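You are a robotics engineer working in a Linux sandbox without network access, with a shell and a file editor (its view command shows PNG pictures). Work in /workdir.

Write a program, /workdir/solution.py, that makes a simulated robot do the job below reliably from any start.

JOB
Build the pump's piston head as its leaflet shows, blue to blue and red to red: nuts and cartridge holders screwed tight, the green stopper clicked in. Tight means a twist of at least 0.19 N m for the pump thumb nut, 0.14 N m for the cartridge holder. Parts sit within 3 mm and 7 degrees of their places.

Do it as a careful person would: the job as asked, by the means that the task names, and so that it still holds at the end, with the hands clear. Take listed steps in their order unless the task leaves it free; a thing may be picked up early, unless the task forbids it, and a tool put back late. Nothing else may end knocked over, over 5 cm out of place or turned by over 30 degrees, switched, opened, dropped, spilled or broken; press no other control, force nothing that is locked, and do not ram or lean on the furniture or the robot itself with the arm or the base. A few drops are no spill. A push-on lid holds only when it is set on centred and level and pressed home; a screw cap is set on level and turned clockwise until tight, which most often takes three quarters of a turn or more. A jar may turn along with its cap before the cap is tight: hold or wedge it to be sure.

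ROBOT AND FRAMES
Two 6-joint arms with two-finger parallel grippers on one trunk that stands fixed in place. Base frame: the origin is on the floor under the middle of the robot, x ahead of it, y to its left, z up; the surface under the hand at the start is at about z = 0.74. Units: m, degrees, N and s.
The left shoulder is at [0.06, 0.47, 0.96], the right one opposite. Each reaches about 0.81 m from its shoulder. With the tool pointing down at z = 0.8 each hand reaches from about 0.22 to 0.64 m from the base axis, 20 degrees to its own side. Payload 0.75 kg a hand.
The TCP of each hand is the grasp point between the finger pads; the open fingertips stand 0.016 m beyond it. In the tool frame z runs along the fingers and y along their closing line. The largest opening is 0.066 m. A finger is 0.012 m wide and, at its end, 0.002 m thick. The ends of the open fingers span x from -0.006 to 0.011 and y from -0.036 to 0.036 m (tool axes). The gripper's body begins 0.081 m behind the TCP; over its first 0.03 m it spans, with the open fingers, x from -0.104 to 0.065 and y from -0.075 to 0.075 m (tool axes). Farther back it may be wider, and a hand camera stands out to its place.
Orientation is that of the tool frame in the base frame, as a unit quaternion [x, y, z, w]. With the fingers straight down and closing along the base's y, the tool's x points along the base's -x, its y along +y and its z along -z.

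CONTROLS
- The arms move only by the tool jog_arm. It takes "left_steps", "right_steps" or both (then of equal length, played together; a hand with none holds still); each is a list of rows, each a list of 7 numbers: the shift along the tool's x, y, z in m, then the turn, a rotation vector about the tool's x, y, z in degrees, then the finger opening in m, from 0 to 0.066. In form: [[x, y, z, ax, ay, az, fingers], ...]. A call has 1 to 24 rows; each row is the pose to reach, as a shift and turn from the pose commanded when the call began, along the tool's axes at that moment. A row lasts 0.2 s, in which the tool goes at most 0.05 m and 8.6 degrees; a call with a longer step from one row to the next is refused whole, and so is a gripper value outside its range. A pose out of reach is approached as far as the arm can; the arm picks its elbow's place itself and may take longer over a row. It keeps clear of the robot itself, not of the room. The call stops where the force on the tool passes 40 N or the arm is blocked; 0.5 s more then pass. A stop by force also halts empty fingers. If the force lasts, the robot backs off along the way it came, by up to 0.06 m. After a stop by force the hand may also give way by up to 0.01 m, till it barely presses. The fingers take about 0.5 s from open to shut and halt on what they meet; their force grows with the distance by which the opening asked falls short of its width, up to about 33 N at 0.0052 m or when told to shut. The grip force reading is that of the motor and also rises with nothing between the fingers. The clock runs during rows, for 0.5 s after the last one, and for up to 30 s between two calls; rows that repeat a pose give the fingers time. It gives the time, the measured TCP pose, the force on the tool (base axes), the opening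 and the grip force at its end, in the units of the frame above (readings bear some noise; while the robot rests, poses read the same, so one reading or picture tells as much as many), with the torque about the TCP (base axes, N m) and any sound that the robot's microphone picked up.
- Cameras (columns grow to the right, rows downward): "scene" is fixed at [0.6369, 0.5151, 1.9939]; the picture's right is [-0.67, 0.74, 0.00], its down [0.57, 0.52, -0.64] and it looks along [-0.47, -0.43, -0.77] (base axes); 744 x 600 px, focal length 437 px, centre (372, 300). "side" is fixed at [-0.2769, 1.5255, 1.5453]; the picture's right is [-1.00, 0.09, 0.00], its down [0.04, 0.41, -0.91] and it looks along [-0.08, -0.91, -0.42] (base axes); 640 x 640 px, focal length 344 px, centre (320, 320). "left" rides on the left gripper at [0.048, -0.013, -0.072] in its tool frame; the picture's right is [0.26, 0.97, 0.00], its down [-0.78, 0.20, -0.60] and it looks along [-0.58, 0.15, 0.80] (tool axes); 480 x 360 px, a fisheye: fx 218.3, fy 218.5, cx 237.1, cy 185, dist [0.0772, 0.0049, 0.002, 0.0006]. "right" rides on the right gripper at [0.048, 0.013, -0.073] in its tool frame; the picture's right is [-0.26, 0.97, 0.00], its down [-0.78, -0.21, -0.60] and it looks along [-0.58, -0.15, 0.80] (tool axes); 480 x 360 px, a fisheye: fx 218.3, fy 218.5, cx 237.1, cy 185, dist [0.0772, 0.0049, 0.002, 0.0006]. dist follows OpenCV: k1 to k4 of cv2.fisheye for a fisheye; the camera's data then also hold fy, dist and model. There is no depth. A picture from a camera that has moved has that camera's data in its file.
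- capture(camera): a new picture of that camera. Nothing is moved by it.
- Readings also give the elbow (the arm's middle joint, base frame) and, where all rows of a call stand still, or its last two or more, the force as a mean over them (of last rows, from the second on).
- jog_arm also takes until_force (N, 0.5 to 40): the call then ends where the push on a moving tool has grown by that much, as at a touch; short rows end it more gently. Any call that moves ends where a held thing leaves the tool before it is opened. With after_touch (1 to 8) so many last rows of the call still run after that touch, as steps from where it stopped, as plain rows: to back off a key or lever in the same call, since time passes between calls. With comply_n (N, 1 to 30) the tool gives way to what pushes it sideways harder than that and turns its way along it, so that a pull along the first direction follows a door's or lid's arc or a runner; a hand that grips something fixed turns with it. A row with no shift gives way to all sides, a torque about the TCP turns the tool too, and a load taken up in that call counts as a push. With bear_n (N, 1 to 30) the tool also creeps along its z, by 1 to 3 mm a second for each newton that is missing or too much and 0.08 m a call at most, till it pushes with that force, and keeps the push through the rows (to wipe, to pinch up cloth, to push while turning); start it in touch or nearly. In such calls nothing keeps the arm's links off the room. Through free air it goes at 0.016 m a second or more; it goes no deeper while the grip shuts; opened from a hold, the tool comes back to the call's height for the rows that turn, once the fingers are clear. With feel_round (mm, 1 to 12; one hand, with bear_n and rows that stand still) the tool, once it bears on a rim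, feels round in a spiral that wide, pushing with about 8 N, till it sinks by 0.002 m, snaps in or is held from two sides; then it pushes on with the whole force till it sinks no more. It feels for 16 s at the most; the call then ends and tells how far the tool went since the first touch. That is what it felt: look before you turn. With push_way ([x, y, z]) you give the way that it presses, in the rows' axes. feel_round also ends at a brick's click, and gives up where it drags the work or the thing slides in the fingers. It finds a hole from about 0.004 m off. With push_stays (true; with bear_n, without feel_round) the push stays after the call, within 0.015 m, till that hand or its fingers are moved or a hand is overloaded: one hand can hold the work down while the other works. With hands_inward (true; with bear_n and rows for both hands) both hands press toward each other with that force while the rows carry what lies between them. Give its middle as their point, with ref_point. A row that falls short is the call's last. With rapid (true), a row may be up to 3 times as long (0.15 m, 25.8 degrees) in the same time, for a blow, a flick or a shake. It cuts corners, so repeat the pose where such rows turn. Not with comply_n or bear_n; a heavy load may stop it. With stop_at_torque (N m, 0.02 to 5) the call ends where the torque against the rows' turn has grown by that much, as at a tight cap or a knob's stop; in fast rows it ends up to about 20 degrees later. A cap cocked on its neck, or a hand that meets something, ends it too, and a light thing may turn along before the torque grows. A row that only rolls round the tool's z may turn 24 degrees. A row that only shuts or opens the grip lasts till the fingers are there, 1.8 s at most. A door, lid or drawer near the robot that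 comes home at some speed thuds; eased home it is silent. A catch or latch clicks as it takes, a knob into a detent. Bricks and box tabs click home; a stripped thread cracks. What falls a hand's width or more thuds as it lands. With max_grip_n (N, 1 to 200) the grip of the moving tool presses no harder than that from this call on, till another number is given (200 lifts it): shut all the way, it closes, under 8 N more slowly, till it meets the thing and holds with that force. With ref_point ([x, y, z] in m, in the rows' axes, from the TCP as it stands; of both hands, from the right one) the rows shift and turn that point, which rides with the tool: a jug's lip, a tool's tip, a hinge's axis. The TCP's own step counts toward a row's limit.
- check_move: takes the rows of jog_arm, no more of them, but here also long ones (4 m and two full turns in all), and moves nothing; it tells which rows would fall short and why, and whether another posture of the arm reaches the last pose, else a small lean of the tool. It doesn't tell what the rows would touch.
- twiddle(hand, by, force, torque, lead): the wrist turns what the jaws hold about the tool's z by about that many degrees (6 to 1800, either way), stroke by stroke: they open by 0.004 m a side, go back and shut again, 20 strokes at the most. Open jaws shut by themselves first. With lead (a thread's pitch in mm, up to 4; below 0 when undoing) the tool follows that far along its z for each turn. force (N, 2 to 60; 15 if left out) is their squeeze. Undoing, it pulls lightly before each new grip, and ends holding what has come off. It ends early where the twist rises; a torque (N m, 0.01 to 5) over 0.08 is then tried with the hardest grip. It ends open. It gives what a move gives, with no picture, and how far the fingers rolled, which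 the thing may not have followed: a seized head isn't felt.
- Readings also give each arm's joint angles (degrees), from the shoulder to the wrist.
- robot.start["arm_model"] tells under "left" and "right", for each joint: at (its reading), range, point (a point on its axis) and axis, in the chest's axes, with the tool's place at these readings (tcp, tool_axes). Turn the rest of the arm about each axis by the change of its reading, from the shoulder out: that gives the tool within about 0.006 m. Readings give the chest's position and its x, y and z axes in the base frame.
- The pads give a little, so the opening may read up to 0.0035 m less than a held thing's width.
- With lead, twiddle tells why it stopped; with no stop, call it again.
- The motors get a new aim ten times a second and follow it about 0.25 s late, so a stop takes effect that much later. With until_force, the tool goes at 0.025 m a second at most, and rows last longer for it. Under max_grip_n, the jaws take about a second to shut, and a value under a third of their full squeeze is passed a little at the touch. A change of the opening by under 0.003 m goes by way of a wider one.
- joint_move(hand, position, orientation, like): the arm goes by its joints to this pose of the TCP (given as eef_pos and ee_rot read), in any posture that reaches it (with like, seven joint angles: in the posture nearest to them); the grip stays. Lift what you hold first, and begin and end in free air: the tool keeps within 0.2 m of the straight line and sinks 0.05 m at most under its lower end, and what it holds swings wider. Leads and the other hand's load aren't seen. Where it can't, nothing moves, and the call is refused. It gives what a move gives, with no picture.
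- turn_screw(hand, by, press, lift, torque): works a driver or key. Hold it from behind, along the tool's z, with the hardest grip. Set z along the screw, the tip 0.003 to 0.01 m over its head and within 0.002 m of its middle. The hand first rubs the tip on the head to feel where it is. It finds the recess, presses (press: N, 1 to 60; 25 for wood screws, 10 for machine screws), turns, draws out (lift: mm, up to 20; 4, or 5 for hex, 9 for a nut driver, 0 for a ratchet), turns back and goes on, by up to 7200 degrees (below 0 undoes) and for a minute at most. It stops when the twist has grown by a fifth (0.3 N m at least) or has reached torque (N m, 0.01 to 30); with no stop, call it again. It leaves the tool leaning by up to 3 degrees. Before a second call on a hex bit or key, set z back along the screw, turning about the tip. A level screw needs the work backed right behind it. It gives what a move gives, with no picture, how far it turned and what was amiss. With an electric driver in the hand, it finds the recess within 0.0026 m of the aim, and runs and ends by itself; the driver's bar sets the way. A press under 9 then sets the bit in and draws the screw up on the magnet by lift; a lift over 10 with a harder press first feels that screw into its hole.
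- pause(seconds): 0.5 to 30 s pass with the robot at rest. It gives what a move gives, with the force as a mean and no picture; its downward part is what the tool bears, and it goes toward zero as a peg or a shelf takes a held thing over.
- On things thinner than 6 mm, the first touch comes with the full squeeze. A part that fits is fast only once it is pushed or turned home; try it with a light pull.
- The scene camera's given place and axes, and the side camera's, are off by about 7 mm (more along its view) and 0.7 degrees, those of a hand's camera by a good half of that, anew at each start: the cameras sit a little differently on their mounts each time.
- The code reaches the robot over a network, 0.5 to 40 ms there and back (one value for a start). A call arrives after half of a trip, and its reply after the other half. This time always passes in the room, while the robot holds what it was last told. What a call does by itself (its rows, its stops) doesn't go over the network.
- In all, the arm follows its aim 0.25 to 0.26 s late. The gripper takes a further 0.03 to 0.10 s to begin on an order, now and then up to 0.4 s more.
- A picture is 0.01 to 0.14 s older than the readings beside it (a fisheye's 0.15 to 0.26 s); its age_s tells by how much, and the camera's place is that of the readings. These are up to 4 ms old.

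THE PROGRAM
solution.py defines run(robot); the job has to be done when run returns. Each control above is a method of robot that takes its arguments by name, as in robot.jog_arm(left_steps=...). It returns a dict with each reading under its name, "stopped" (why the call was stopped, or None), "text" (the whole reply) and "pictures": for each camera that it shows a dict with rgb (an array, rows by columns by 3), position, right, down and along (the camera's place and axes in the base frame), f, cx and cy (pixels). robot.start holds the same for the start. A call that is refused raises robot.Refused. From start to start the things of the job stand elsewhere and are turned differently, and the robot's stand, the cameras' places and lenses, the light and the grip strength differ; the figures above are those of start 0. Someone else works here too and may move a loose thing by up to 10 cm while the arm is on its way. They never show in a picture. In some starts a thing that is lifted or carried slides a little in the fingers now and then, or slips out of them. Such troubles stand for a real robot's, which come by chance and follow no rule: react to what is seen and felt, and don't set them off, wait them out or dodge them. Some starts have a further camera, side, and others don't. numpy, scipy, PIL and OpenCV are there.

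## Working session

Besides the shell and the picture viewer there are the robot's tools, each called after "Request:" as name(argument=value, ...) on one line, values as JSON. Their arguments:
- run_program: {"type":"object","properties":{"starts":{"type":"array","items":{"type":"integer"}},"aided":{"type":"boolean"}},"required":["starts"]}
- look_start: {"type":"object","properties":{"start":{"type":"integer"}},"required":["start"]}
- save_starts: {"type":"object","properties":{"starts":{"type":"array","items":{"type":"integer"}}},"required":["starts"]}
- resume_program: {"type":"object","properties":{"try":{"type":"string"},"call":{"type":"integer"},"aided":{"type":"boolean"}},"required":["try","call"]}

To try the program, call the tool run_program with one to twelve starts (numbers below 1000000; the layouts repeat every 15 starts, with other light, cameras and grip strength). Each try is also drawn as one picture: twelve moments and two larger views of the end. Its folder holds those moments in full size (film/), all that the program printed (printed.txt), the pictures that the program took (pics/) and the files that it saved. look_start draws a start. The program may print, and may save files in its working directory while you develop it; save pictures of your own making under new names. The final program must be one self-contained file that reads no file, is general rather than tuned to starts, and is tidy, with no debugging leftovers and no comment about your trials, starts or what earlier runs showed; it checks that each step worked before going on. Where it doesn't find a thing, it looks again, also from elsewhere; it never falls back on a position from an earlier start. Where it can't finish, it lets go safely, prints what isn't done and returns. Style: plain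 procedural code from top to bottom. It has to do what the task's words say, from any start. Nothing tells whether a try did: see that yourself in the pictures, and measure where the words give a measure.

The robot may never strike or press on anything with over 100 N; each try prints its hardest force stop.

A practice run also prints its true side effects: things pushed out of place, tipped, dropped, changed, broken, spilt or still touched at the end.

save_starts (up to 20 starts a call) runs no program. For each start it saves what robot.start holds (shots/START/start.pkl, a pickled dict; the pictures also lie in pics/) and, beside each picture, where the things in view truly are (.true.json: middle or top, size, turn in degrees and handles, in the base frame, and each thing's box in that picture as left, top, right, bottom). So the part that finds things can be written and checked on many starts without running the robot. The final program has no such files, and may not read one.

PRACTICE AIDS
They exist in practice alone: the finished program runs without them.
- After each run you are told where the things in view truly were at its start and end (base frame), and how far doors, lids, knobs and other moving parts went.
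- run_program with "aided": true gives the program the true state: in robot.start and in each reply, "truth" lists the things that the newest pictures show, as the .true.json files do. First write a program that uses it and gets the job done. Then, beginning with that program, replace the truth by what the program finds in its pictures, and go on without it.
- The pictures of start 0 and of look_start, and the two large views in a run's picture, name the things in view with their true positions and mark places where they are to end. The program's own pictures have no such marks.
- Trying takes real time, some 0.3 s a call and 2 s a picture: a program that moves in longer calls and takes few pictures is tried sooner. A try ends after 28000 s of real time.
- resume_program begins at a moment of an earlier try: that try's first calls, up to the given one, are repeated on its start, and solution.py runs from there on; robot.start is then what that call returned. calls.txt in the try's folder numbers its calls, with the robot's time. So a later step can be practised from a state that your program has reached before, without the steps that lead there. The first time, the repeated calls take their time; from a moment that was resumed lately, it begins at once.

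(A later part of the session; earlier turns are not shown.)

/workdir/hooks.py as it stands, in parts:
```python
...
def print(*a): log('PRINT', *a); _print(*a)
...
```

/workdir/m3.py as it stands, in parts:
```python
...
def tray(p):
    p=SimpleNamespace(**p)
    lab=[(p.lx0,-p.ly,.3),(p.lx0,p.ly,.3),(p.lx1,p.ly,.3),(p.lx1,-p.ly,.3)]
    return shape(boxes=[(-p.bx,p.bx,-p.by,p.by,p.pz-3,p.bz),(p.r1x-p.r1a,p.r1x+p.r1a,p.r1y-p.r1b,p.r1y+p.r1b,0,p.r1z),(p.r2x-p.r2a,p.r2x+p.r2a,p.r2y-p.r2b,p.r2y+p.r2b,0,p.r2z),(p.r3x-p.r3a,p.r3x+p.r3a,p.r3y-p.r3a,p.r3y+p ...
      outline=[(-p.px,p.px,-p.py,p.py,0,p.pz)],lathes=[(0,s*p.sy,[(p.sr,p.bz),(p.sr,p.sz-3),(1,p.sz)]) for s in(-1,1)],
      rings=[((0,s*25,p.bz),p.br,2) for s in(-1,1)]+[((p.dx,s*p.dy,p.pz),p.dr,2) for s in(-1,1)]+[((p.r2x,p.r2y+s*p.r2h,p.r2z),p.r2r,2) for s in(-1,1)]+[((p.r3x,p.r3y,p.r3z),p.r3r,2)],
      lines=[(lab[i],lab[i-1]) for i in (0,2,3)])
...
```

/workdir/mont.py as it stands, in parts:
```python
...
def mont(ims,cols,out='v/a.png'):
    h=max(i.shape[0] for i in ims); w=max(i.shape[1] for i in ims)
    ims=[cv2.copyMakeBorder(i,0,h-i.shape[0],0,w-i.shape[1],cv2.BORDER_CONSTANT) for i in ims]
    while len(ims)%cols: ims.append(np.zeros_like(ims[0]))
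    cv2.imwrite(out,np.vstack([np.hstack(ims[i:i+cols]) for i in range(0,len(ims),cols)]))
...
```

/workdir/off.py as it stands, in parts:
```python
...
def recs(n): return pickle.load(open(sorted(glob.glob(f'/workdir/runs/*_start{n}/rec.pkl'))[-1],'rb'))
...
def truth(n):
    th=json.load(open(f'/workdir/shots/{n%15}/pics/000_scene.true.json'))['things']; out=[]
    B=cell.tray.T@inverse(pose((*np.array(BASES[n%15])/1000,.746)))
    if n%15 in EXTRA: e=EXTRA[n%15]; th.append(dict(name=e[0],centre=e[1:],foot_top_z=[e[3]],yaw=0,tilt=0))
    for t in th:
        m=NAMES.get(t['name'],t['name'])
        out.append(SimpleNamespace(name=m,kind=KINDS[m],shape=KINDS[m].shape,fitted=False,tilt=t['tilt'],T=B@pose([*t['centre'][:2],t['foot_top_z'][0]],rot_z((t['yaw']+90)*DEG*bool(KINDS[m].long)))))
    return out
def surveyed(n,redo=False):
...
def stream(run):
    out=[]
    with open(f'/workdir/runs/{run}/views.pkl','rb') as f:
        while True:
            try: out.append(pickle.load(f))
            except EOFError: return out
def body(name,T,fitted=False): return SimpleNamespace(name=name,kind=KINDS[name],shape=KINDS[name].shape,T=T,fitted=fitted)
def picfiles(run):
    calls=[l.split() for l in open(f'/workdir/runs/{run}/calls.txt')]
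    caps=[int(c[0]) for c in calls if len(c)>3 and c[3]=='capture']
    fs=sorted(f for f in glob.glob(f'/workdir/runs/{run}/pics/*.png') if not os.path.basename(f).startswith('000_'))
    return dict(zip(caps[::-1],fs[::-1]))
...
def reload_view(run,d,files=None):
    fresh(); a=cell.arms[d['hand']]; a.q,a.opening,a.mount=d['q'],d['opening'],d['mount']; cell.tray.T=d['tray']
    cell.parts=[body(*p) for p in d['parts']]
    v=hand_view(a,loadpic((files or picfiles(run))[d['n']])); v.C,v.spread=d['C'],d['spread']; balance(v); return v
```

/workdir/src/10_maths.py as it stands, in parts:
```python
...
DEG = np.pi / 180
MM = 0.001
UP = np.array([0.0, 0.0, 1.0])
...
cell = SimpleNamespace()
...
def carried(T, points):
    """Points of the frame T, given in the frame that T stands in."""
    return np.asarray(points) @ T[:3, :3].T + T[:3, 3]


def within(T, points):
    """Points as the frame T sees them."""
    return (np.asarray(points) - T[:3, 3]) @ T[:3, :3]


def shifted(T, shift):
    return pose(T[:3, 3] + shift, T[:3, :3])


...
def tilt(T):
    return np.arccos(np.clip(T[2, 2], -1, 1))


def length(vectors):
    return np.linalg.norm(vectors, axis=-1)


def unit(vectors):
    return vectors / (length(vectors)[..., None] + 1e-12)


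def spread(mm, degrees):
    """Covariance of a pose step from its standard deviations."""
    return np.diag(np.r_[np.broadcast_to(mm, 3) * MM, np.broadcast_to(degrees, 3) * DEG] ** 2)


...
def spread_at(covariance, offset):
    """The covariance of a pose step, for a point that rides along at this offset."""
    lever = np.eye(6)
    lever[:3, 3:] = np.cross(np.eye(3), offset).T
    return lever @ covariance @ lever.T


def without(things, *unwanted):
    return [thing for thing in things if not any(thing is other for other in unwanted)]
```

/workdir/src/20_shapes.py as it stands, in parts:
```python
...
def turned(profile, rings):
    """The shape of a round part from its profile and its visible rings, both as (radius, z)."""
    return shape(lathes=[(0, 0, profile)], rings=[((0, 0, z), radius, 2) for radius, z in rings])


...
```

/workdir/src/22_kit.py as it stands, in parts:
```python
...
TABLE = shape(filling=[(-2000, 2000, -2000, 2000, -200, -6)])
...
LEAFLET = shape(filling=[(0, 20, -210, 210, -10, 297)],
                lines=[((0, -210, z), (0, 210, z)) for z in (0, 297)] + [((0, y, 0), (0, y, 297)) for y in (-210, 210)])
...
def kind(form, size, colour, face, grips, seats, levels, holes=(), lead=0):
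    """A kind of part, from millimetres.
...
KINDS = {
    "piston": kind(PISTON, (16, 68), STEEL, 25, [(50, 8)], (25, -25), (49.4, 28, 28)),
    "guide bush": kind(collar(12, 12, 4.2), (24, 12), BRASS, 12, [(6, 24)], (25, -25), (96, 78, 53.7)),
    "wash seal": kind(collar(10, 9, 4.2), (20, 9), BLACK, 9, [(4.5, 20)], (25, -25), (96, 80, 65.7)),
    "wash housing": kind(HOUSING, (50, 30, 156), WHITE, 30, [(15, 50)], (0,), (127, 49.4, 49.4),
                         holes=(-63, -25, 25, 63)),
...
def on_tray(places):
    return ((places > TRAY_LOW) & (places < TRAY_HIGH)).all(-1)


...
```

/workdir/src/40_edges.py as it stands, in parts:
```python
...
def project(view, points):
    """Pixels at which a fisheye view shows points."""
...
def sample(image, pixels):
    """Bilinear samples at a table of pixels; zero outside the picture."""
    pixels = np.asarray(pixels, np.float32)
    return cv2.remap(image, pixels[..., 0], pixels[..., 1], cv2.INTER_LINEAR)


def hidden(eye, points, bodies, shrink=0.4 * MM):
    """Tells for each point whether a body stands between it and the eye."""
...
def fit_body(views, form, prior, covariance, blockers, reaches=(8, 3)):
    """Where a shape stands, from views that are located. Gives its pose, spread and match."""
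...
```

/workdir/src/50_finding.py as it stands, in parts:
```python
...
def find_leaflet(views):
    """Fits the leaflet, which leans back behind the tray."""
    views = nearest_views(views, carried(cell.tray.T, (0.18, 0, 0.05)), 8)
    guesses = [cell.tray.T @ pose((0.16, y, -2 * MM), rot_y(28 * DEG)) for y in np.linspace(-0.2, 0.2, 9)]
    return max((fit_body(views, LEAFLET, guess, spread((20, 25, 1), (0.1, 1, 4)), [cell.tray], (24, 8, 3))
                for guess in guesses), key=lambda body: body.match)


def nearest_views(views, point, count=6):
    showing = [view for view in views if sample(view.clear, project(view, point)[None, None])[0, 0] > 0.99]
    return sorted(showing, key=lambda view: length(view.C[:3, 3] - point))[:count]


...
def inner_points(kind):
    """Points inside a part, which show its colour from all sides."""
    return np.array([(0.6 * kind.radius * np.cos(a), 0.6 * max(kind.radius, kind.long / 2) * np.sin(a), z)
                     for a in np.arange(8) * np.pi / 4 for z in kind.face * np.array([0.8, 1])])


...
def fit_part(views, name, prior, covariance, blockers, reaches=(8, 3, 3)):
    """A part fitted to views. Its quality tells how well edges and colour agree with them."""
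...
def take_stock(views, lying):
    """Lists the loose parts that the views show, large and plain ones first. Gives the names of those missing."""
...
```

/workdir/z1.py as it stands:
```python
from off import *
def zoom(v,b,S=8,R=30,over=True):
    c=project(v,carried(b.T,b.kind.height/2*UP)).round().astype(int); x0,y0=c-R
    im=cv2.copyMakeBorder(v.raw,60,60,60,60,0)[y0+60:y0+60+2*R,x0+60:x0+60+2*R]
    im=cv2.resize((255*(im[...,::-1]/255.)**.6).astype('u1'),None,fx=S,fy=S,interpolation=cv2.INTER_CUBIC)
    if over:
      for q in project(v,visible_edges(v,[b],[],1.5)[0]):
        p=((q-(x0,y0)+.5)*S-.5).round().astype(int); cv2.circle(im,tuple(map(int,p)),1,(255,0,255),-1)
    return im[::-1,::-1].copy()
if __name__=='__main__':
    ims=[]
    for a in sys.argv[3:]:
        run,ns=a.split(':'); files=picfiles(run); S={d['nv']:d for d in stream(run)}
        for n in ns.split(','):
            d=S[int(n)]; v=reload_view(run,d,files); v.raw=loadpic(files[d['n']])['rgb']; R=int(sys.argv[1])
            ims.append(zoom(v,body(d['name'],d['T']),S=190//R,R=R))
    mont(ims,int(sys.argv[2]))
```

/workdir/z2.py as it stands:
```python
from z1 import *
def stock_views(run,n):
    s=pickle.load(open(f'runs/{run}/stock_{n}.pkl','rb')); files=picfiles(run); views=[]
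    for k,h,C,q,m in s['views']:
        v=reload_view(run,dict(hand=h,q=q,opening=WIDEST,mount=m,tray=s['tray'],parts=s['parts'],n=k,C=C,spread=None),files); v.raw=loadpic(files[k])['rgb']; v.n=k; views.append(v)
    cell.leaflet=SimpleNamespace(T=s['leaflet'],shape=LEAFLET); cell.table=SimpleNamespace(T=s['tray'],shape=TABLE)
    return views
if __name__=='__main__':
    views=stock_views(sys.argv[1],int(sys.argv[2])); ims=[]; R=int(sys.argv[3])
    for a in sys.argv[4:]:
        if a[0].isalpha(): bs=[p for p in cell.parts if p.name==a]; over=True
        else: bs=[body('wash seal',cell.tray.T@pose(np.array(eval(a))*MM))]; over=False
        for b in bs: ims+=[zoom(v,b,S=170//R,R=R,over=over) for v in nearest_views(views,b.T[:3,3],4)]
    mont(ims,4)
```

View /workdir/v/a.png

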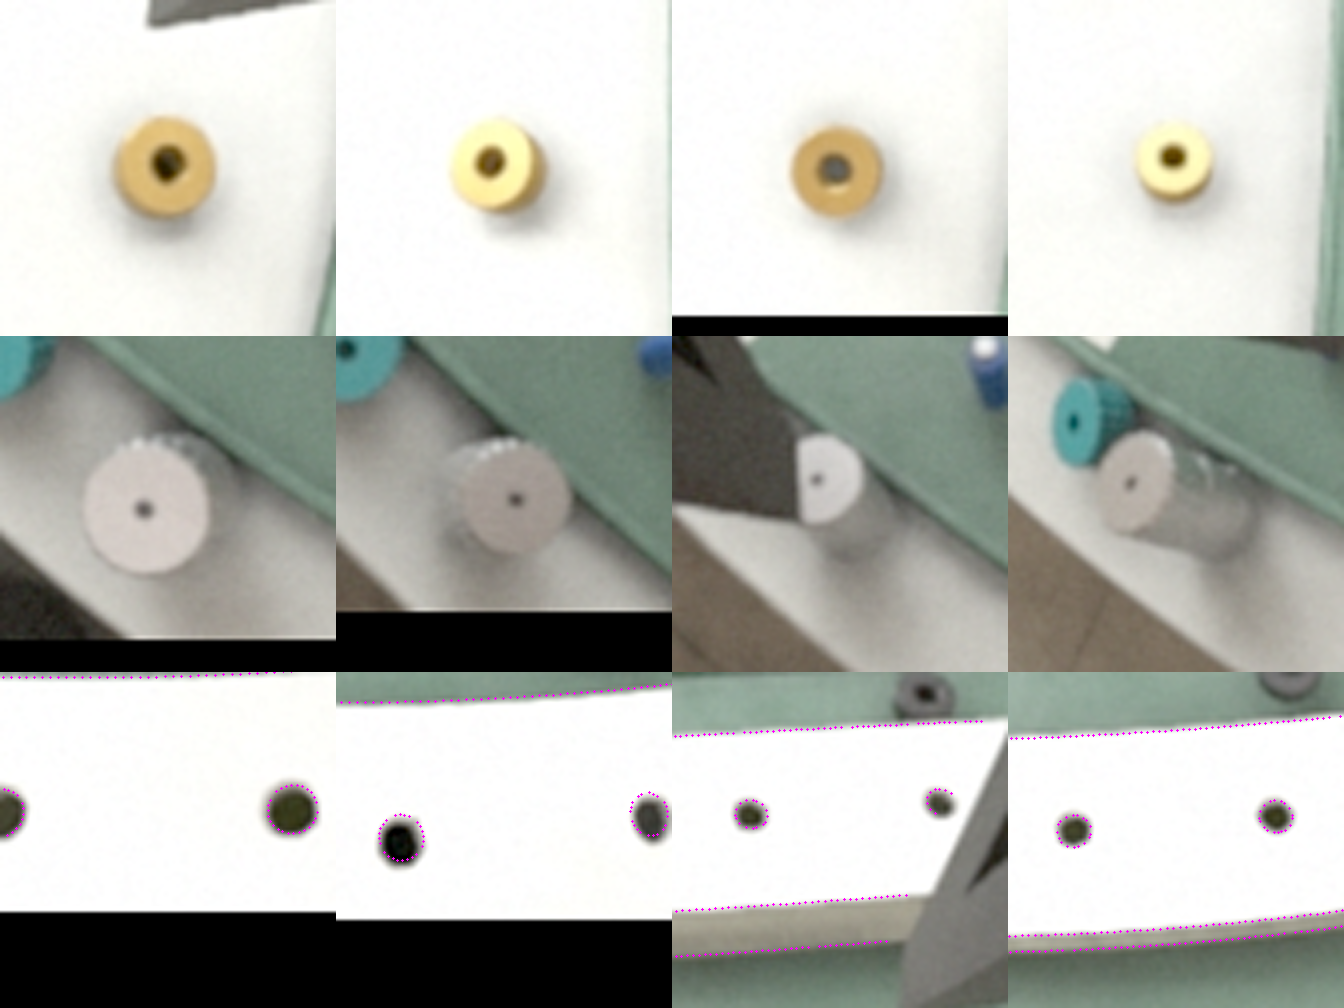

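```bash
cd /workdir && cat > data.py <<'EOF'
# labelled surveys
from z2 import *
EXTRA.update({2:('stopper',.534,-.05,.746),4:None,7:('stopper',.421,-.236,.746),10:('stopper',.528,-.188,.746),12:('stopper',.404,-.251,.746),14:('stopper',.363,-.194,.746),9:('stopper',.276,-.189,.74)}); EXTRA.pop(4)
SETS=[0,1,3,4,5,6,7,11]+[('014_start15',42),('014_start23',42),('014_start24',42)]+[(f'015_start{n}',42) for n in (17,21,22,25,27,28,29,38)]
def load_set(s):
    if isinstance(s,int):
        views=surveyed(s); n=s; cell.table=SimpleNamespace(T=cell.tray.T,shape=TABLE)
        for v,r in zip(views,recs(s)[4:]): v.raw=r[3]['rgb']
        f=f'/tmp/leaf{s}.pkl'
        if not os.path.exists(f): pickle.dump(find_leaflet(views).T,open(f,'wb'))
        cell.leaflet=SimpleNamespace(T=pickle.load(open(f,'rb')),shape=LEAFLET)
    else: views=stock_views(*s); n=int(s[0].split('start')[1])
    f=f'/workdir/labels/{n}.pkl'; os.makedirs('/workdir/labels',exist_ok=True)
    if not os.path.exists(f):
        if isinstance(s,int): take_stock(views,False)
        found=cell.parts; out=[]
        tr=truth(n)
        for t in tr:
            c=[p for p in found if p.name==t.name and length(carried(p.T,p.kind.height/2*UP)[:2]-t.T[:2,3])<4*MM]
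            out.append(c[0] if c else fit_part(nearest_views(views,t.T[:3,3]),t.name,t.T,spread((2,2,.3),(.2,.2,2)),[cell.tray]))
        if not any(t.name=='stopper' for t in tr): out+=[p for p in found if p.name=='stopper']
        print('labelled',n,len(out)); pickle.dump([(p.name,p.T) for p in out],open(f,'wb'))
    cell.parts=[body(*p) for p in pickle.load(open(f,'rb'))]
    return n,views
EOF
cat > c2.py <<'EOF'
from data import *
D={}
for s in SETS:
    n,views=load_set(s)
    for p in cell.parts:
        pts=carried(p.T,inner_points(p.kind))
        for v in nearest_views(views,pts.mean(0)):
            px=project(v,pts)[None]; ok=(sample(v.clear,px)[0]>.99)&~hidden(v.C[:3,3],pts,[cell.tray]+without(cell.parts,p))
            if ok.sum()>6: D.setdefault(p.name,[]).append(np.c_[sample(v.image,px)[0][ok],v.tint[tuple(px[0][ok].round().astype(int).T[::-1])],np.full(ok.sum(),n)])
pickle.dump(D,open('/tmp/col.pkl','wb'))
for k,d in D.items():
    a=np.vstack(d); h=a[:,3]
    if k in('outlet cartridge','piston seal'): h=(h+180)%360-180
    P=[1,5,25,50,75,95,99]
    print('%-17s'%k,'H',np.percentile(h,P).round().astype(int),'S',np.percentile(a[:,4],P),'V',np.percentile(a[:,5],P))
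EOF
time python3 c2.py
```

```text
labelled 0 17
labelled 1 17
labelled 3 17
labelled 4 17
labelled 5 17
labelled 6 17
labelled 7 17
labelled 11 17
labelled 15 17
labelled 23 16
labelled 24 17
labelled 17 17
labelled 21 17
labelled 22 17
labelled 25 17
labelled 27 17
labelled 28 17
labelled 29 17
labelled 38 17
piston            H [  6  23  78 204 223 318 353] S [0.   0.01 0.03 0.05 0.08 0.13 0.18] V [0.51 0.57 0.7  0.8  0.92 1.21 1.46]
guide bush        H [33 35 37 38 40 49 95] S [0.12 0.37 0.54 0.6  0.63 0.66 0.69] V [0.6  0.71 0.85 0.97 1.11 1.29 1.4 ]
wash seal         H [ 24 185 212 222 237 312 349] S [0.01 0.02 0.05 0.08 0.12 0.19 0.22] V [0.18 0.24 0.3  0.35 0.41 0.62 0.85]
piston seal       H [17 19 22 24 25 27 28] S [0.34 0.48 0.63 0.68 0.71 0.76 0.82] V [0.67 0.83 1.   1.09 1.17 1.25 1.31]
wash housing      H [ 19  69 199 210 218 254 339] S [0.   0.01 0.02 0.04 0.08 0.11 0.14] V [1.01 1.13 1.24 1.3  1.38 1.51 1.58]
pump head         H [16 33 35 37 38 41 45] S [0.2  0.27 0.31 0.33 0.36 0.41 0.62] V [0.29 0.65 0.85 0.94 1.01 1.1  1.16]
inlet cartridge   H [213 216 218 220 223 225 231] S [0.09 0.3  0.62 0.7  0.75 0.79 0.81] V [0.34 0.41 0.52 0.64 0.8  1.02 1.26]
outlet cartridge  H [-41  -1   3   5   6   8  10] S [0.06 0.22 0.6  0.69 0.74 0.8  0.83] V [0.39 0.45 0.54 0.61 0.7  0.88 1.22]
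thumb nut         H [182 184 186 187 188 190 191] S [0.4  0.52 0.58 0.61 0.65 0.7  0.75] V [0.43 0.59 0.74 0.81 0.87 0.93 1.  ]
cartridge holder  H [  4  13  33 202 237 342 356] S [0.01 0.01 0.03 0.05 0.08 0.15 0.2 ] V [0.48 0.61 0.85 0.98 1.13 1.43 1.61]
stopper           H [116 119 124 127 131 134 140] S [0.35 0.42 0.49 0.53 0.57 0.62 0.64] V [0.38 0.4  0.47 0.56 0.67 0.83 0.89]
real	1m28.869s
user	2m6.504s
sys	0m3.136s
```

```bash
cd /workdir && cat > z3.py <<'EOF'
from data import *
ims=[]
want=sys.argv[1:]
best={k:[] for k in want}
for s in SETS[8:]:
    n,views=load_set(s)
    for p in cell.parts:
        if p.name in want:
            c=carried(p.T,p.kind.height/2*UP)
            for v in nearest_views(views,c,9):
                r=v.C[:3,3]-c; side=length(np.cross(unit(r),p.T[:3,2]))
                px=project(v,carried(p.T,np.array([0*UP,p.kind.height*UP])))
                if sample(cv2.erode(v.clear,np.ones((15,15))),px[None]).min()>.99: best[p.name].append((side**2/length(r),zoom(v,p,S=4,R=46,over=False),zoom(v,p,S=4,R=46)))
for k in want:
    b=sorted(best[k],key=lambda e:-e[0]); ims+=[b[0][1],b[0][2],b[1][2],b[3][2]]
mont(ims,4)
EOF
python3 z3.py "thumb nut" "cartridge holder" stopper "inlet cartridge"
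```

```text
(no output)
```

View /workdir/v/a.png

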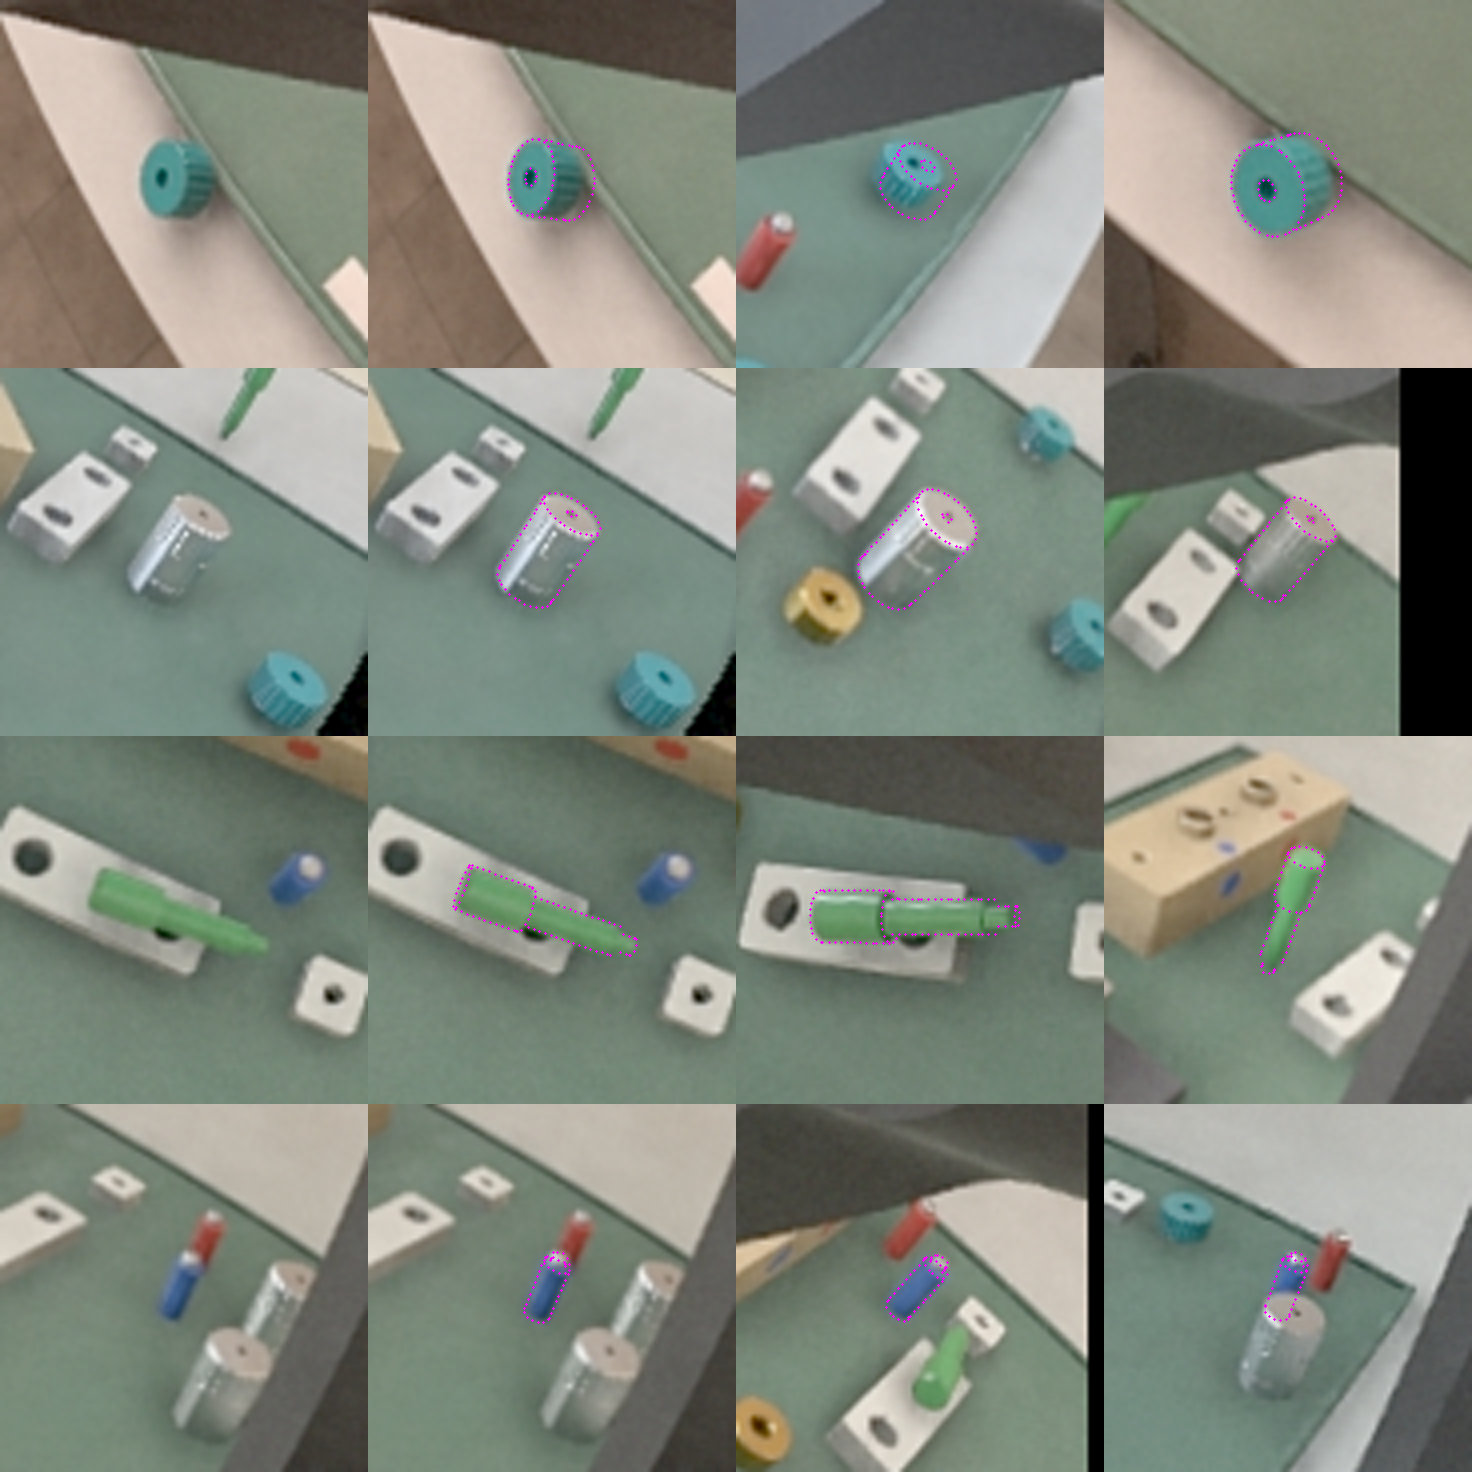

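```bash
cd /workdir && cat > c3.py <<'EOF'
# shape calibration
from data import *
def chamf(R,H,c,cb,r,hz): return turned([(R-cb,0),(R,cb),(R,H-c),(R-c,H)],[(R,cb),(R,H-c),(R-c,H),(r,H-hz)])
M={'guide bush':(lambda R,c,cb,r:chamf(R,12,c,cb,r,.3),[12,.8,.8,4.4]),
 'wash seal':(lambda R,c,cb,r:chamf(R,9,c,cb,r,.3),[10,.8,.8,4.4]),
 'piston seal':(lambda R,c,cb,r:chamf(R,9,c,cb,r,.3),[10,.8,.8,4.4]),
 'thumb nut':(lambda R,H,n,r:turned([(8,0),(8,n),(R,n),(R,H)],[(R,n),(R,H),(r,H)]),[12.7,17,4,3]),
 'cartridge holder':(lambda R,H,Rb,zb,r:turned([(Rb,0),(Rb,19),(R,19),(R,H)],[(Rb,zb),(R,H),(r,H)]),[12.7,38,12.5,.3,2]),
 'inlet cartridge':(lambda R,zb,z,r,H:turned([(R,0),(R,z),(r,z),(r,H)],[(R,zb),(R,z),(r,H)]),[5.9,.5,28,3.4,32]),
 'stopper':(lambda r0,z0,r1,z1,R,H,zb:turned([(r0,0),(r0,z0),(r1,z0),(r1,z1),(R,z1),(R,H)],[(r0,zb),(r1,z0),(R,z1),(R,H)]),[2.9,8,5,38,7.5,59.5,.5]),
 'piston':(lambda R,z,r,rt,H,zb:turned([(R,0),(R,z),(r,z),(r,66),(rt,H)],[(R,zb),(R,z),(rt,H)]),[7.85,25.5,3.95,3.2,67.5,.5]),}
M['outlet cartridge']=M['inlet cartridge']
import copy
def small(v):
    return SimpleNamespace(**{k:getattr(v,k) for k in ('C','focal','dist','centre','grain','image','clear')})
def collect(names,runs,sets):
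    I={k:[] for k in names}
    for s in sets:
        n,views=load_set(s); views=[small(v) for v in views]
        for p in cell.parts:
            if p.name in I: I[p.name].append(('far',nearest_views(views,p.T[:3,3],4),p.T,spread((1,1,.2),.1 if tilt(p.T)<2*DEG else 2),[cell.tray]))
    for run in runs:
        files=picfiles(run); last=None
        for d in stream(run):
            if d['name'] in I and (d['tag'],d['name'])!=last:
                v=reload_view(run,d,files); T=d['T']; k=KINDS[d['name']]; loc=within(cell.tray.T,T[:3,3])
                if d['tag']!='hold':
                    z0=k.seat_z if d['tag']=='seat' else (0 if on_tray(loc[:2]) else -6*MM); ray=T[:3,3]-v.C[:3,3]
                    if abs(z0-loc[2])>2*MM or spread_at(v.spread,ray)[2,2]>(.4*MM)**2 or tilt(T)>3*DEG: continue
                    T=shifted(T,ray/ray[2]*(z0-loc[2]))
                I[d['name']].append((d['tag'],[small(v)],T,spread(4,1.5) if d['tag']=='hold' else spread((1,1,.2),.1),[cell.tray]+[p for p in cell.parts if length((p.T-T)[:3,3])<.1]))
            last=(d['tag'],d['name'])
    return I
def score(form,inst):
    f=[fit_body(vs,form,T,cov,bl,(3,3) if tag=='hold' else (3,)) for tag,vs,T,cov,bl in inst]
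    return np.mean([b.match for b in f])
if __name__=='__main__':
    names=[k for k in M if any(a in k for a in sys.argv[1].split(','))]
    I=collect(names,[os.path.basename(r) for r in sys.argv[3:]],SETS[-int(sys.argv[2]):] if int(sys.argv[2]) else [])
    for k in names:
        F,x0=M[k]
        for grp in (('far',),('see','seat','hold')):
            inst=[i for i in I[k] if i[0] in grp]; x=np.array(x0,float)
            if not inst: continue
            for h in (.4,.3,.25):
                for i in range(len(x)):
                    s=[score(F(*(x+d*h*np.eye(len(x))[i])),inst) for d in (-1,0,1)]
                    c=2*s[1]-s[0]-s[2]; x[i]+=h*(np.clip((s[2]-s[0])/2/c,-1.5,1.5) if c>0 else 1.5*np.sign(s[2]-s[0]))
            print(k,grp,len(inst),'old %.3f new %.3f'%(score(KINDS[k].shape,inst),score(F(*x),inst)),x,flush=True)
EOF
export OMP_NUM_THREADS=1 OPENBLAS_NUM_THREADS=1; (python3 c3.py bush,seal,nut 7 runs/014* > /tmp/o1 &  python3 c3.py cartr,stopper,piston 7 runs/014* > /tmp/o2; wait); cat /tmp/o1 /tmp/o2
```

```text
guide bush ('far',) 14 old 0.768 new 0.820 [11.61  0.05 -0.04  4.57]
guide bush ('see', 'seat', 'hold') 15 old 0.734 new 0.803 [11.76  0.08  0.91  3.87]
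wash seal ('far',) 14 old 0.676 new 0.701 [9.84 0.23 1.42 3.5 ]
wash seal ('see', 'seat', 'hold') 15 old 0.635 new 0.604 [9.95 0.48 1.02 3.26]
piston seal ('far',) 14 old 0.806 new 0.838 [9.8  0.07 0.08 3.86]
piston seal ('see', 'seat', 'hold') 5 old 0.742 new 0.856 [9.85 0.02 1.59 4.48]
thumb nut ('far',) 14 old 0.825 new 0.798 [12.66 16.81  5.25  2.69]
thumb nut ('see', 'seat', 'hold') 6 old 0.756 new 0.860 [12.73 16.31  4.21  3.11]
piston seal ('far',) 14 old 0.806 new 0.838 [9.8  0.07 0.08 3.86]
piston seal ('see', 'seat', 'hold') 5 old 0.742 new 0.856 [9.85 0.02 1.59 4.48]
cartridge holder ('far',) 14 old 0.704 new 0.748 [12.36 37.14 13.01  0.12  1.63]
inlet cartridge ('far',) 7 old 0.657 new 0.708 [ 5.89  1.47 26.89  3.08 31.28]
inlet cartridge ('see', 'seat', 'hold') 3 old 0.737 new 0.799 [ 5.98 -0.51 27.84  2.77 31.49]
stopper ('far',) 7 old 0.606 new 0.647 [ 3.47  7.42  4.7  38.32  7.27 58.77  0.55]
piston ('far',) 14 old 0.689 new 0.714 [ 7.96 26.    4.03  3.77 67.1   0.08]
piston ('see', 'seat', 'hold') 18 old 0.747 new 0.780 [ 7.95 25.24  4.02  2.76 67.51  0.54]
outlet cartridge ('far',) 7 old 0.623 new 0.690 [ 5.88  1.93 26.68  3.09 31.2 ]
```

```bash
cd /workdir && cat > c4.py <<'EOF'
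from c3 import *
def ratios(form,inst,tl=1.5):
    out=[]
    for tag,vs,T,cov,bl in inst:
        if tag in('see','seat'):
            f=fit_body(vs,form,T,spread(6,(tl,tl,.01)),bl,(4,3,3,3)); C=vs[0].C[:3,3]
            r=unit(T[:3,3]-C); h=unit(r*(1,1,0))
            if f.match>.45: out.append((100*((f.T[2,3]-C[2])/(T[2,3]-C[2])-1),f.T[:3,2]@h/DEG,f.match))
    o=np.array(out); return 'n %d ratio %.2f±%.2f tilt %.2f±%.2f match %.2f'%(len(o),o[:,0].mean(),o[:,0].std(),o[:,1].mean(),o[:,1].std(),o[:,2].mean())
if __name__=='__main__':
  I=collect(['guide bush','wash seal','piston seal'],[os.path.basename(r) for r in sys.argv[1:]],[])
  for k,(R,H) in (('guide bush',(12,12)),('wash seal',(10,9)),('piston seal',(10,9))):
    print(k,'old',ratios(KINDS[k].shape,I[k]))
    for c in (.7,1.0):
        prof=[(R-c,0),(R,c),(R,H-c),(R-c,H)]; pr=[(R,c),(R,H-c)]
        for nm,form in (('A',turned(pr,[(R,c),(R,H-c),(R-c,H),(4.3,H-.3)])),('A0',turned(pr,[(R,c),(R,H-c),(R-c,H)])),('B',turned(pr,[(R,c),(R-c/2,H-c/2),(4.3,H-.3)])),('B2',turned(pr,[(R-c/2,c/2),(R-c/2,H-c/2),(4.3,H-.7)])),('C',turned(pr,[(R,c),(R,H-c),(4.2,H-c)])),('D',turned(pr,[(R,c),(R-c,H),(4.2,H-c)]))):
            print('  ',c,nm,ratios(form,I[k]))
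EOF
python3 c4.py runs/014*
```

```text
guide bush old n 9 ratio 2.48±0.79 tilt -1.47±0.72 match 0.82
   0.7 A n 9 ratio 0.52±0.70 tilt -1.01±0.62 match 0.72
   0.7 A0 n 9 ratio 0.55±0.66 tilt -0.87±0.62 match 0.73
   0.7 B n 9 ratio 0.29±0.46 tilt -1.56±0.85 match 0.79
   0.7 B2 n 9 ratio -0.14±0.68 tilt -1.00±1.11 match 0.80
   0.7 C n 9 ratio 1.52±0.95 tilt -0.90±1.04 match 0.82
   0.7 D n 9 ratio -0.73±0.47 tilt -1.81±1.32 match 0.75
   1.0 A n 9 ratio -0.42±0.37 tilt -0.82±0.61 match 0.68
   1.0 A0 n 9 ratio -0.52±0.34 tilt -0.49±0.60 match 0.69
   1.0 B n 9 ratio -0.67±0.42 tilt -1.85±0.82 match 0.76
   1.0 B2 n 9 ratio -1.56±0.54 tilt -0.78±0.90 match 0.78
   1.0 C n 9 ratio 1.06±1.02 tilt -0.60±1.14 match 0.82
   1.0 D n 9 ratio -1.83±0.75 tilt -2.64±1.19 match 0.72
wash seal old n 6 ratio 1.56±1.74 tilt 0.77±0.92 match 0.78
   0.7 A n 6 ratio -0.37±0.68 tilt 0.42±0.78 match 0.71
   0.7 A0 n 6 ratio -0.43±0.68 tilt 0.38±0.61 match 0.70
   0.7 B n 6 ratio -1.11±0.91 tilt 0.15±0.78 match 0.77
   0.7 B2 n 6 ratio -1.33±0.84 tilt 0.55±0.96 match 0.77
   0.7 C n 6 ratio 0.08±0.66 tilt 0.97±0.86 match 0.77
   0.7 D n 6 ratio -1.30±1.26 tilt -0.58±0.74 match 0.75
   1.0 A n 6 ratio -1.27±0.97 tilt 0.28±1.19 match 0.70
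   1.0 A0 n 6 ratio -1.44±0.93 tilt 0.29±0.90 match 0.69
   1.0 B n 6 ratio -1.71±1.18 tilt -0.64±0.95 match 0.76
   1.0 B2 n 6 ratio -2.79±0.82 tilt 0.63±0.96 match 0.76
   1.0 C n 6 ratio -0.51±0.79 tilt 1.11±0.93 match 0.75
   1.0 D n 6 ratio -2.48±1.40 tilt -0.62±0.82 match 0.74
piston seal old n 3 ratio 2.25±0.90 tilt -1.17±0.72 match 0.87
   0.7 A n 3 ratio 0.72±0.33 tilt -0.96±0.29 match 0.78
   0.7 A0 n 3 ratio 0.66±0.29 tilt -0.83±0.32 match 0.79
   0.7 B n 3 ratio 0.42±0.63 tilt -2.78±0.08 match 0.86
   0.7 B2 n 3 ratio -0.14±0.25 tilt -2.11±0.31 match 0.86
   0.7 C n 3 ratio 1.12±0.33 tilt -0.62±0.23 match 0.90
   0.7 D n 3 ratio 0.09±0.40 tilt -2.99±1.57 match 0.79
   1.0 A n 3 ratio -0.25±0.21 tilt -0.46±0.22 match 0.75
   1.0 A0 n 3 ratio -0.41±0.17 tilt -0.19±0.19 match 0.77
   1.0 B n 3 ratio -0.35±0.42 tilt -3.26±0.30 match 0.85
   1.0 B2 n 3 ratio -1.70±0.34 tilt -1.97±0.28 match 0.86
   1.0 C n 3 ratio 0.40±0.09 tilt -0.05±0.22 match 0.91
   1.0 D n 3 ratio -1.32±0.28 tilt -1.58±0.89 match 0.74
```

```bash
cd /workdir && cut -c1-250 runs/014_start15/log.txt | sed -n '/FIT pump head/,$p' | grep -v "steer\|STOCK" | awk '/stroke False/{c++; if(c%5!=1) next} {print}' | head -75
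```

```text
 371.7 FIT pump head 0.00
 371.7 TAKE pump head right cost 1.83 direct True from [  34.68 -224.45    0.38   -0.13   -0.12] lean 35 q [  14.   46.   81.   45.   52. -104.] to [0. 0.]
 380.4   see v46 cam 0.64/278 fits 0.82/0.74 moved [-1.25 -0.44 -1.56  0.61  0.26 -0.55]
 382.0    glide [ 2.52 -1.25 -0.09 -0.05 -0.34 -0.04] F [-8.8 -1.9  2.9] w 65.5
 384.2    gripped 24 N [-0.47 -0.17  0.02  0.39  0.43  0.21] F [-8.4 -1.6  3. ] w 49.7
 388.7   hold v47 cam 0.97/66 fits 0.68/0.44 0.68/0.45 0.68/0.44 moved [ 0.18  0.95 -0.62  0.26 -0.15  0.13] camjump [1.07 0.   2.45] at [  0.2   -0.18 141.16  -0.04   0.94]
 389.9    glide [ 0.63 -1.65 -5.8  -0.75  0.17 -0.05] F [15.8 12.8 -2.9] w 49.7
 389.9   hold v48 cam 0.96/70 fits 0.68/0.45 0.69/0.45 0.69/0.45 moved [ 0.04 -0.04 -0.01 -0.03 -0.04 -0.02] camjump [ 0.17 -0.02  0.44] at [  0.77  -1.95 129.62   0.13   0.89]
 392.8    press [ -0.86  -0.16 118.64   0.75   0.77] F [3.6 5.1 0.2] w 49.7
 393.9    sink 9 [ -1.06   0.03 106.35   0.78   0.79] F [3.  3.2 0.6] w 49.7
 395.3    sink 13 [-1.28  0.13 90.84  0.71  0.68] F [2.6 3.7 0.7] w 49.7
 396.6    sink 14 [-0.7   0.74 79.69  0.39  0.31] F [-1.8 -2.6  6.3] w 49.7
 396.6   WORKED pump head calls 4 reached 47.31 of 47.00 q [ 39.  54.  49.  30.  60. -61.]
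 400.2   SEATED pump head v49 cam 0.82/202 fits 0.82/0.74 [ 0.23 -0.12  0.21  0.25  0.12 -0.01]
 400.2 STATE 344
 400.2 FIT thumb nut 0.06
 400.2 TAKE thumb nut left cost 0.63 direct True from [-107.16  226.84   -0.27    0.01   -0.01] lean 15 q [-39.  27. 116.  17.  25. -44.] to [ 0. 63.]
 408.4   see v50 cam 0.80/169 fits 0.90/0.87 moved [ 0.42 -0.03 -0.33  0.19 -0.05  0.05]
 410.0    glide [ 1.13 -1.1   0.26  0.08  0.1   0.22] F [ 2.3 -1.   4.1] w 39.8
 415.0    gripped 24 N [-0.47 -0.26 -1.23  0.23  0.7   0.25] F [-1.7  2.6  3.2] w 25.0
 418.9   hold v51 cam 0.78/536 fits 0.63/0.46 0.64/0.56 0.65/0.57 moved [ 0.58 -0.61 -0.29 -0.7  -0.05 -0.06] camjump [-0.13  0.47  0.09] at [ -1.38  63.54 145.44   0.43   0.42]
 420.3    glide [ 0.85  0.02 -0.76  0.27  0.05 -0.2 ] F [ 1.4 -0.2  2.9] w 24.4
 420.3   hold v52 cam 0.73/539 fits 0.61/0.51 0.63/0.57 0.64/0.58 moved [-0.    0.1   0.02  0.24  0.09  0.02] camjump [ 0.24 -0.48  0.09] at [  1.07  62.67 134.35   0.17  -0.41]
 425.9    press [ -0.59  63.26 125.09   1.09  -0.75] F [-4.8  3.8  3.5] w 24.4
 426.8    press [ -0.1   62.54 123.7    1.11  -0.65] F [-10.8   9.7   2.4] w 24.4
 427.8    press [  0.39  62.65 121.08   1.16  -0.7 ] F [-7.4  5.7 -0.4] w 24.4
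 427.8   WORKED thumb nut calls 3 reached 5.92 of 7.30 q [-43.  47.  50.   1.  70.   1.]
 430.7   SEATED thumb nut v53 cam 0.74/567 fits 0.31/0.28 0.68/0.66 0.68/0.66 0.69/0.67 [-0.21 -0.22  6.4   0.14  0.1   0.  ]
 430.7 STROKES left 20.00 [  20. -110.]
 432.0   SEATED thumb nut v54 cam 0.80/644 fits 0.26/0.22 0.64/0.62 0.65/0.63 0.65/0.63 [-0.3   0.03  6.54 -0.59 -0.17  0.  ]
 433.7    glide [ 0.87 -0.38  0.58 -0.01 -0.08 -0.15] F [ 3.4 -1.9  3.5] w 42.4
 444.3    stroke False [  1.74  63.5  129.35] az -110 tq [-0.06 -0.31  0.13] roll -0.02 lag [ 0.01  0.74  0.44  0.29 -0.13 -0.11] w 24.7
 472.0    stroke False [  1.25  62.73 127.14] az -110 tq [-0.08 -0.4   0.1 ] roll 0.04 lag [-0.11  0.78  0.41  0.39 -0.17  0.08] w 24.7
 502.6    stroke False [  1.04  62.79 124.98] az -110 tq [ 0.07 -0.27  0.11] roll -0.02 lag [-0.12  0.73  0.57  0.41 -0.26 -0.32] w 23.4
 532.5    stroke False [  1.43  62.91 123.44] az -110 tq [-0.13 -0.32  0.12] roll 0.01 lag [-0.07  1.01 -0.02  0.33  0.17 -0.02] w 24.2
 535.6    TEXT 410 jog_arm stopped in row 5 (left hand): the torque grew by the amount asked; the commanded pose is now the measured one
 538.0    stroke True [ -0.56  62.71 124.39] az -42 tq [-0.22 -0.07 -0.1 ] roll 0.06 lag [0.01 1.69 0.41 0.07 0.09 0.  ] w 24.4
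 542.1   SEATED thumb nut v55 cam 0.79/620 fits 0.79/0.77 0.50/0.48 0.45/0.44 0.45/0.44 [-0.09 -0.29 -0.11  0.34  0.58 -0.  ]
 542.1 STATE 415
 542.1 FIT thumb nut -0.06
 542.1 TAKE thumb nut right cost 0.73 direct True from [-100.06 -295.49   -0.33    0.      0.01] lean 15 q [ 32.  24. 122. -24.  25.  63.] to [ -0. -63.]
 549.1   see v56 cam 0.83/293 fits 0.87/0.84 moved [-0.29 -0.29  0.19 -0.01  0.04 -0.02]
 550.7    glide [ 0.41 -0.03  0.21  0.28 -0.09  0.17] F [-4.6 -3.2  3.4] w 39.8
 553.0    gripped 24 N [ 0.28  0.19 -0.05  0.29  0.01  0.05] F [-2.9 -1.3  4.6] w 24.7
 557.2   hold v57 cam 0.82/576 fits 0.66/0.20 0.60/0.14 0.62/0.13 moved [-0.49 -0.14  0.33 -0.46  1.18  0.08] camjump [ 0.49  0.03 -0.39] at [ -2.3  -62.55 146.44   1.58   0.45]
 559.0    glide [-1.21 -0.39  0.54 -0.15  0.38  0.38] F [13.8 13.  -0.3] w 24.7
 559.0   hold v58 cam 0.83/578 fits 0.64/0.25 0.60/0.20 0.62/0.19 moved [ 0.01  0.11 -0.04  0.19  0.09  0.04] camjump [0.63 0.14 0.09] at [ -0.62 -63.17 135.6    0.45  -0.09]
 563.6    press [ -1.01 -62.84 123.27   0.96  -0.35] F [0.7 0.3 3.7] w 24.7
 564.8    sink 7 [ -0.33 -63.1  119.7    0.84  -0.63] F [ 2.7  1.9 13.3] w 24.4
 564.8   WORKED thumb nut calls 2 reached 7.30 of 7.30 q [43. 45. 55. -1. 65. -0.]
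 567.7   SEATED thumb nut v59 cam 0.83/598 fits 0.69/0.67 0.71/0.69 0.70/0.68 0.70/0.68 [ 0.08 -0.31  5.22 -0.2   0.54 -0.  ]
 567.7 STROKES right 20.00 [110. -20.]
 569.0   SEATED thumb nut v60 cam 0.79/564 fits 0.28/0.24 0.72/0.70 0.73/0.70 0.72/0.70 [-0.16 -0.34  5.34 -0.51  0.49  0.  ]
 570.6    glide [-1.32  0.89 -0.   -0.02  0.43  0.13] F [2.4 1.2 3.3] w 41.6
 606.2    stroke False [ -0.67 -63.06 130.44] az -20 tq [0.1  0.04 0.13] roll -0.09 lag [-0.17 -0.49  1.96  0.31 -0.94 -0.18] w 25.0
 634.8    stroke False [ -0.14 -63.16 128.55] az -20 tq [ 0.39 -0.12  0.14] roll 0.01 lag [-0.12 -0.11  1.3   0.06 -0.45  0.02] w 23.4
 665.2    stroke False [ -0.42 -62.99 126.96] az -20 tq [ 0.21 -0.18  0.11] roll -0.02 lag [-0.2  -0.52  2.    0.35 -1.03 -0.28] w 23.9
 673.8    TEXT 477 jog_arm stopped in row 9 (right hand): the torque grew by the amount asked; the commanded pose is now the measured one
 677.0    stroke True [ -1.01 -62.86 125.86] az -18 tq [-0.18  0.2  -0.42] roll 0.31 lag [ 0.01  1.84  0.33 -0.16  0.11  0.02] w 23.1
 683.1   SEATED thumb nut v61 cam 0.80/556 fits 0.84/0.81 0.43/0.42 0.43/0.42 0.43/0.42 [ 0.05 -0.21 -0.78 -0.15  0.16  0.  ]
 683.1 STATE 482
 683.1 FIT inlet cartridge 0.03
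 683.1 TAKE inlet cartridge right cost 2.93 direct True from [-162.74 -277.11   -0.5     0.02    0.  ] lean 30 q [  16.   22.  129.   53.   38. -129.] to [-0. 25.]
 686.9   see v62 cam 0.50/159 fits 0.82/0.79 moved [-4.63 -0.07  0.15 -0.    0.23 -0.  ]
 688.5    glide [ 0.63 -0.57 -0.35 -0.15 -0.05 -0.25] F [ 0.6 -0.4  4. ] w 26.3
 693.5    gripped 24 N [-0.35  0.59 -1.07  0.11  0.15 -0.09] F [-4.2 -1.6  4.5] w 10.9
 698.6   hold v63 cam 0.78/428 fits 0.85/0.82 0.87/0.85 0.87/0.84 moved [ 2.73  1.91 -0.38  0.56 -2.84 -0.54] camjump [ 0.17 -0.56  0.58] at [  2.2   26.58 142.    -2.73  -0.38]
 700.0    glide [-0.73 -0.1   0.16  0.01  0.22  0.3 ] F [-13.  -13.2  -1.5] w 10.9
 700.0   hold v64 cam 0.78/470 fits 0.86/0.83 0.89/0.86 0.89/0.86 moved [-0.14 -0.15 -0.19 -0.69  0.49  0.01] camjump [0.16 0.2  0.56] at [ -0.79  24.96 130.53   0.68   0.67]
 705.6    press [  0.58  24.78 120.2    0.95   0.8 ] F [-0.2  1.1  3.7] w 10.9
 706.6    press [  0.48  25.01 119.92   0.86   0.96] F [-2.4 -1.9  4.3] w 10.9
 707.5    press [  0.58  25.08 118.55   1.15   0.76] F [-2.4 -3.3  0.8] w 10.9
 708.4    press [  0.29  24.93 116.43   1.5    0.69] F [-1.7 -2.7  1.8] w 10.9
 709.5    sink 8 [  0.14  24.75 108.89   1.67   0.6 ] F [3.  2.9 3.4] w 10.9
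 710.7    sink 8 [  0.5   25.09 104.21   1.59   0.43] F [ 4.   3.  11.4] w 10.9
```

```bash
cd /workdir && grep -l -i "twiddle" runs/*/calls.txt; grep -h -i "crack\|twiddle\|twist" runs/00*/printed.txt runs/01[01]*/printed.txt runs/0*/log.txt 2>/dev/null | cut -c1-260 | head -20; sed -n '404,415p' runs/014_start15/calls.txt; grep -h "snap" -B6 runs/0{0,1}*/log.txt | cut -c1-200 | head -30
```

```text
404 521.2 s jog_arm
405 524.3 s jog_arm
406 526.6 s jog_arm
407 529.7 s jog_arm
408 532.5 s jog_arm
409 535.6 s jog_arm
410 538.0 s jog_arm
411 539.1 s jog_arm
412 540.2 s jog_arm
413 541.4 s jog_arm
414 542.1 s joint_move
415 542.1 s capture
 706.7 above cam 0.75 452.01 [ 2.24 -2.97  1.8   1.47 -0.16  1.84] held 0.57 67.01 dhold [-0.49  0.16  1.71 -0.42  2.83  0.03] at [ -1.15   0.54 134.3    1.47   2.77]
 708.3 near [ -0.2   -0.1  121.65   0.24   0.27]
 709.2 steer [  2.14   2.69 118.65   0.08  -0.43]
 710.1 steer [  0.14   0.41 114.52   0.52   0.22]
 710.1 near cam 0.73 479.93 [ 2.73 -3.39  2.12  1.34 -0.33  1.45] held 0.68 81.75 dhold [ 1.87  0.47 -0.16 -0.64  3.12  0.05] at [ -0.55  -1.62 114.47   2.02   2.99]
 711.1 press [ -0.9   -0.77 109.72   1.03   0.39] az 69.22 [-1.4, -1.9, 1.6] [-0.04  0.    0.04] roll -0.04 [ 0.    0.09  0.76 -0.38 -0.4   0.03] 13.20
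 711.1    TEXT 455 jog_arm heard: snap
```

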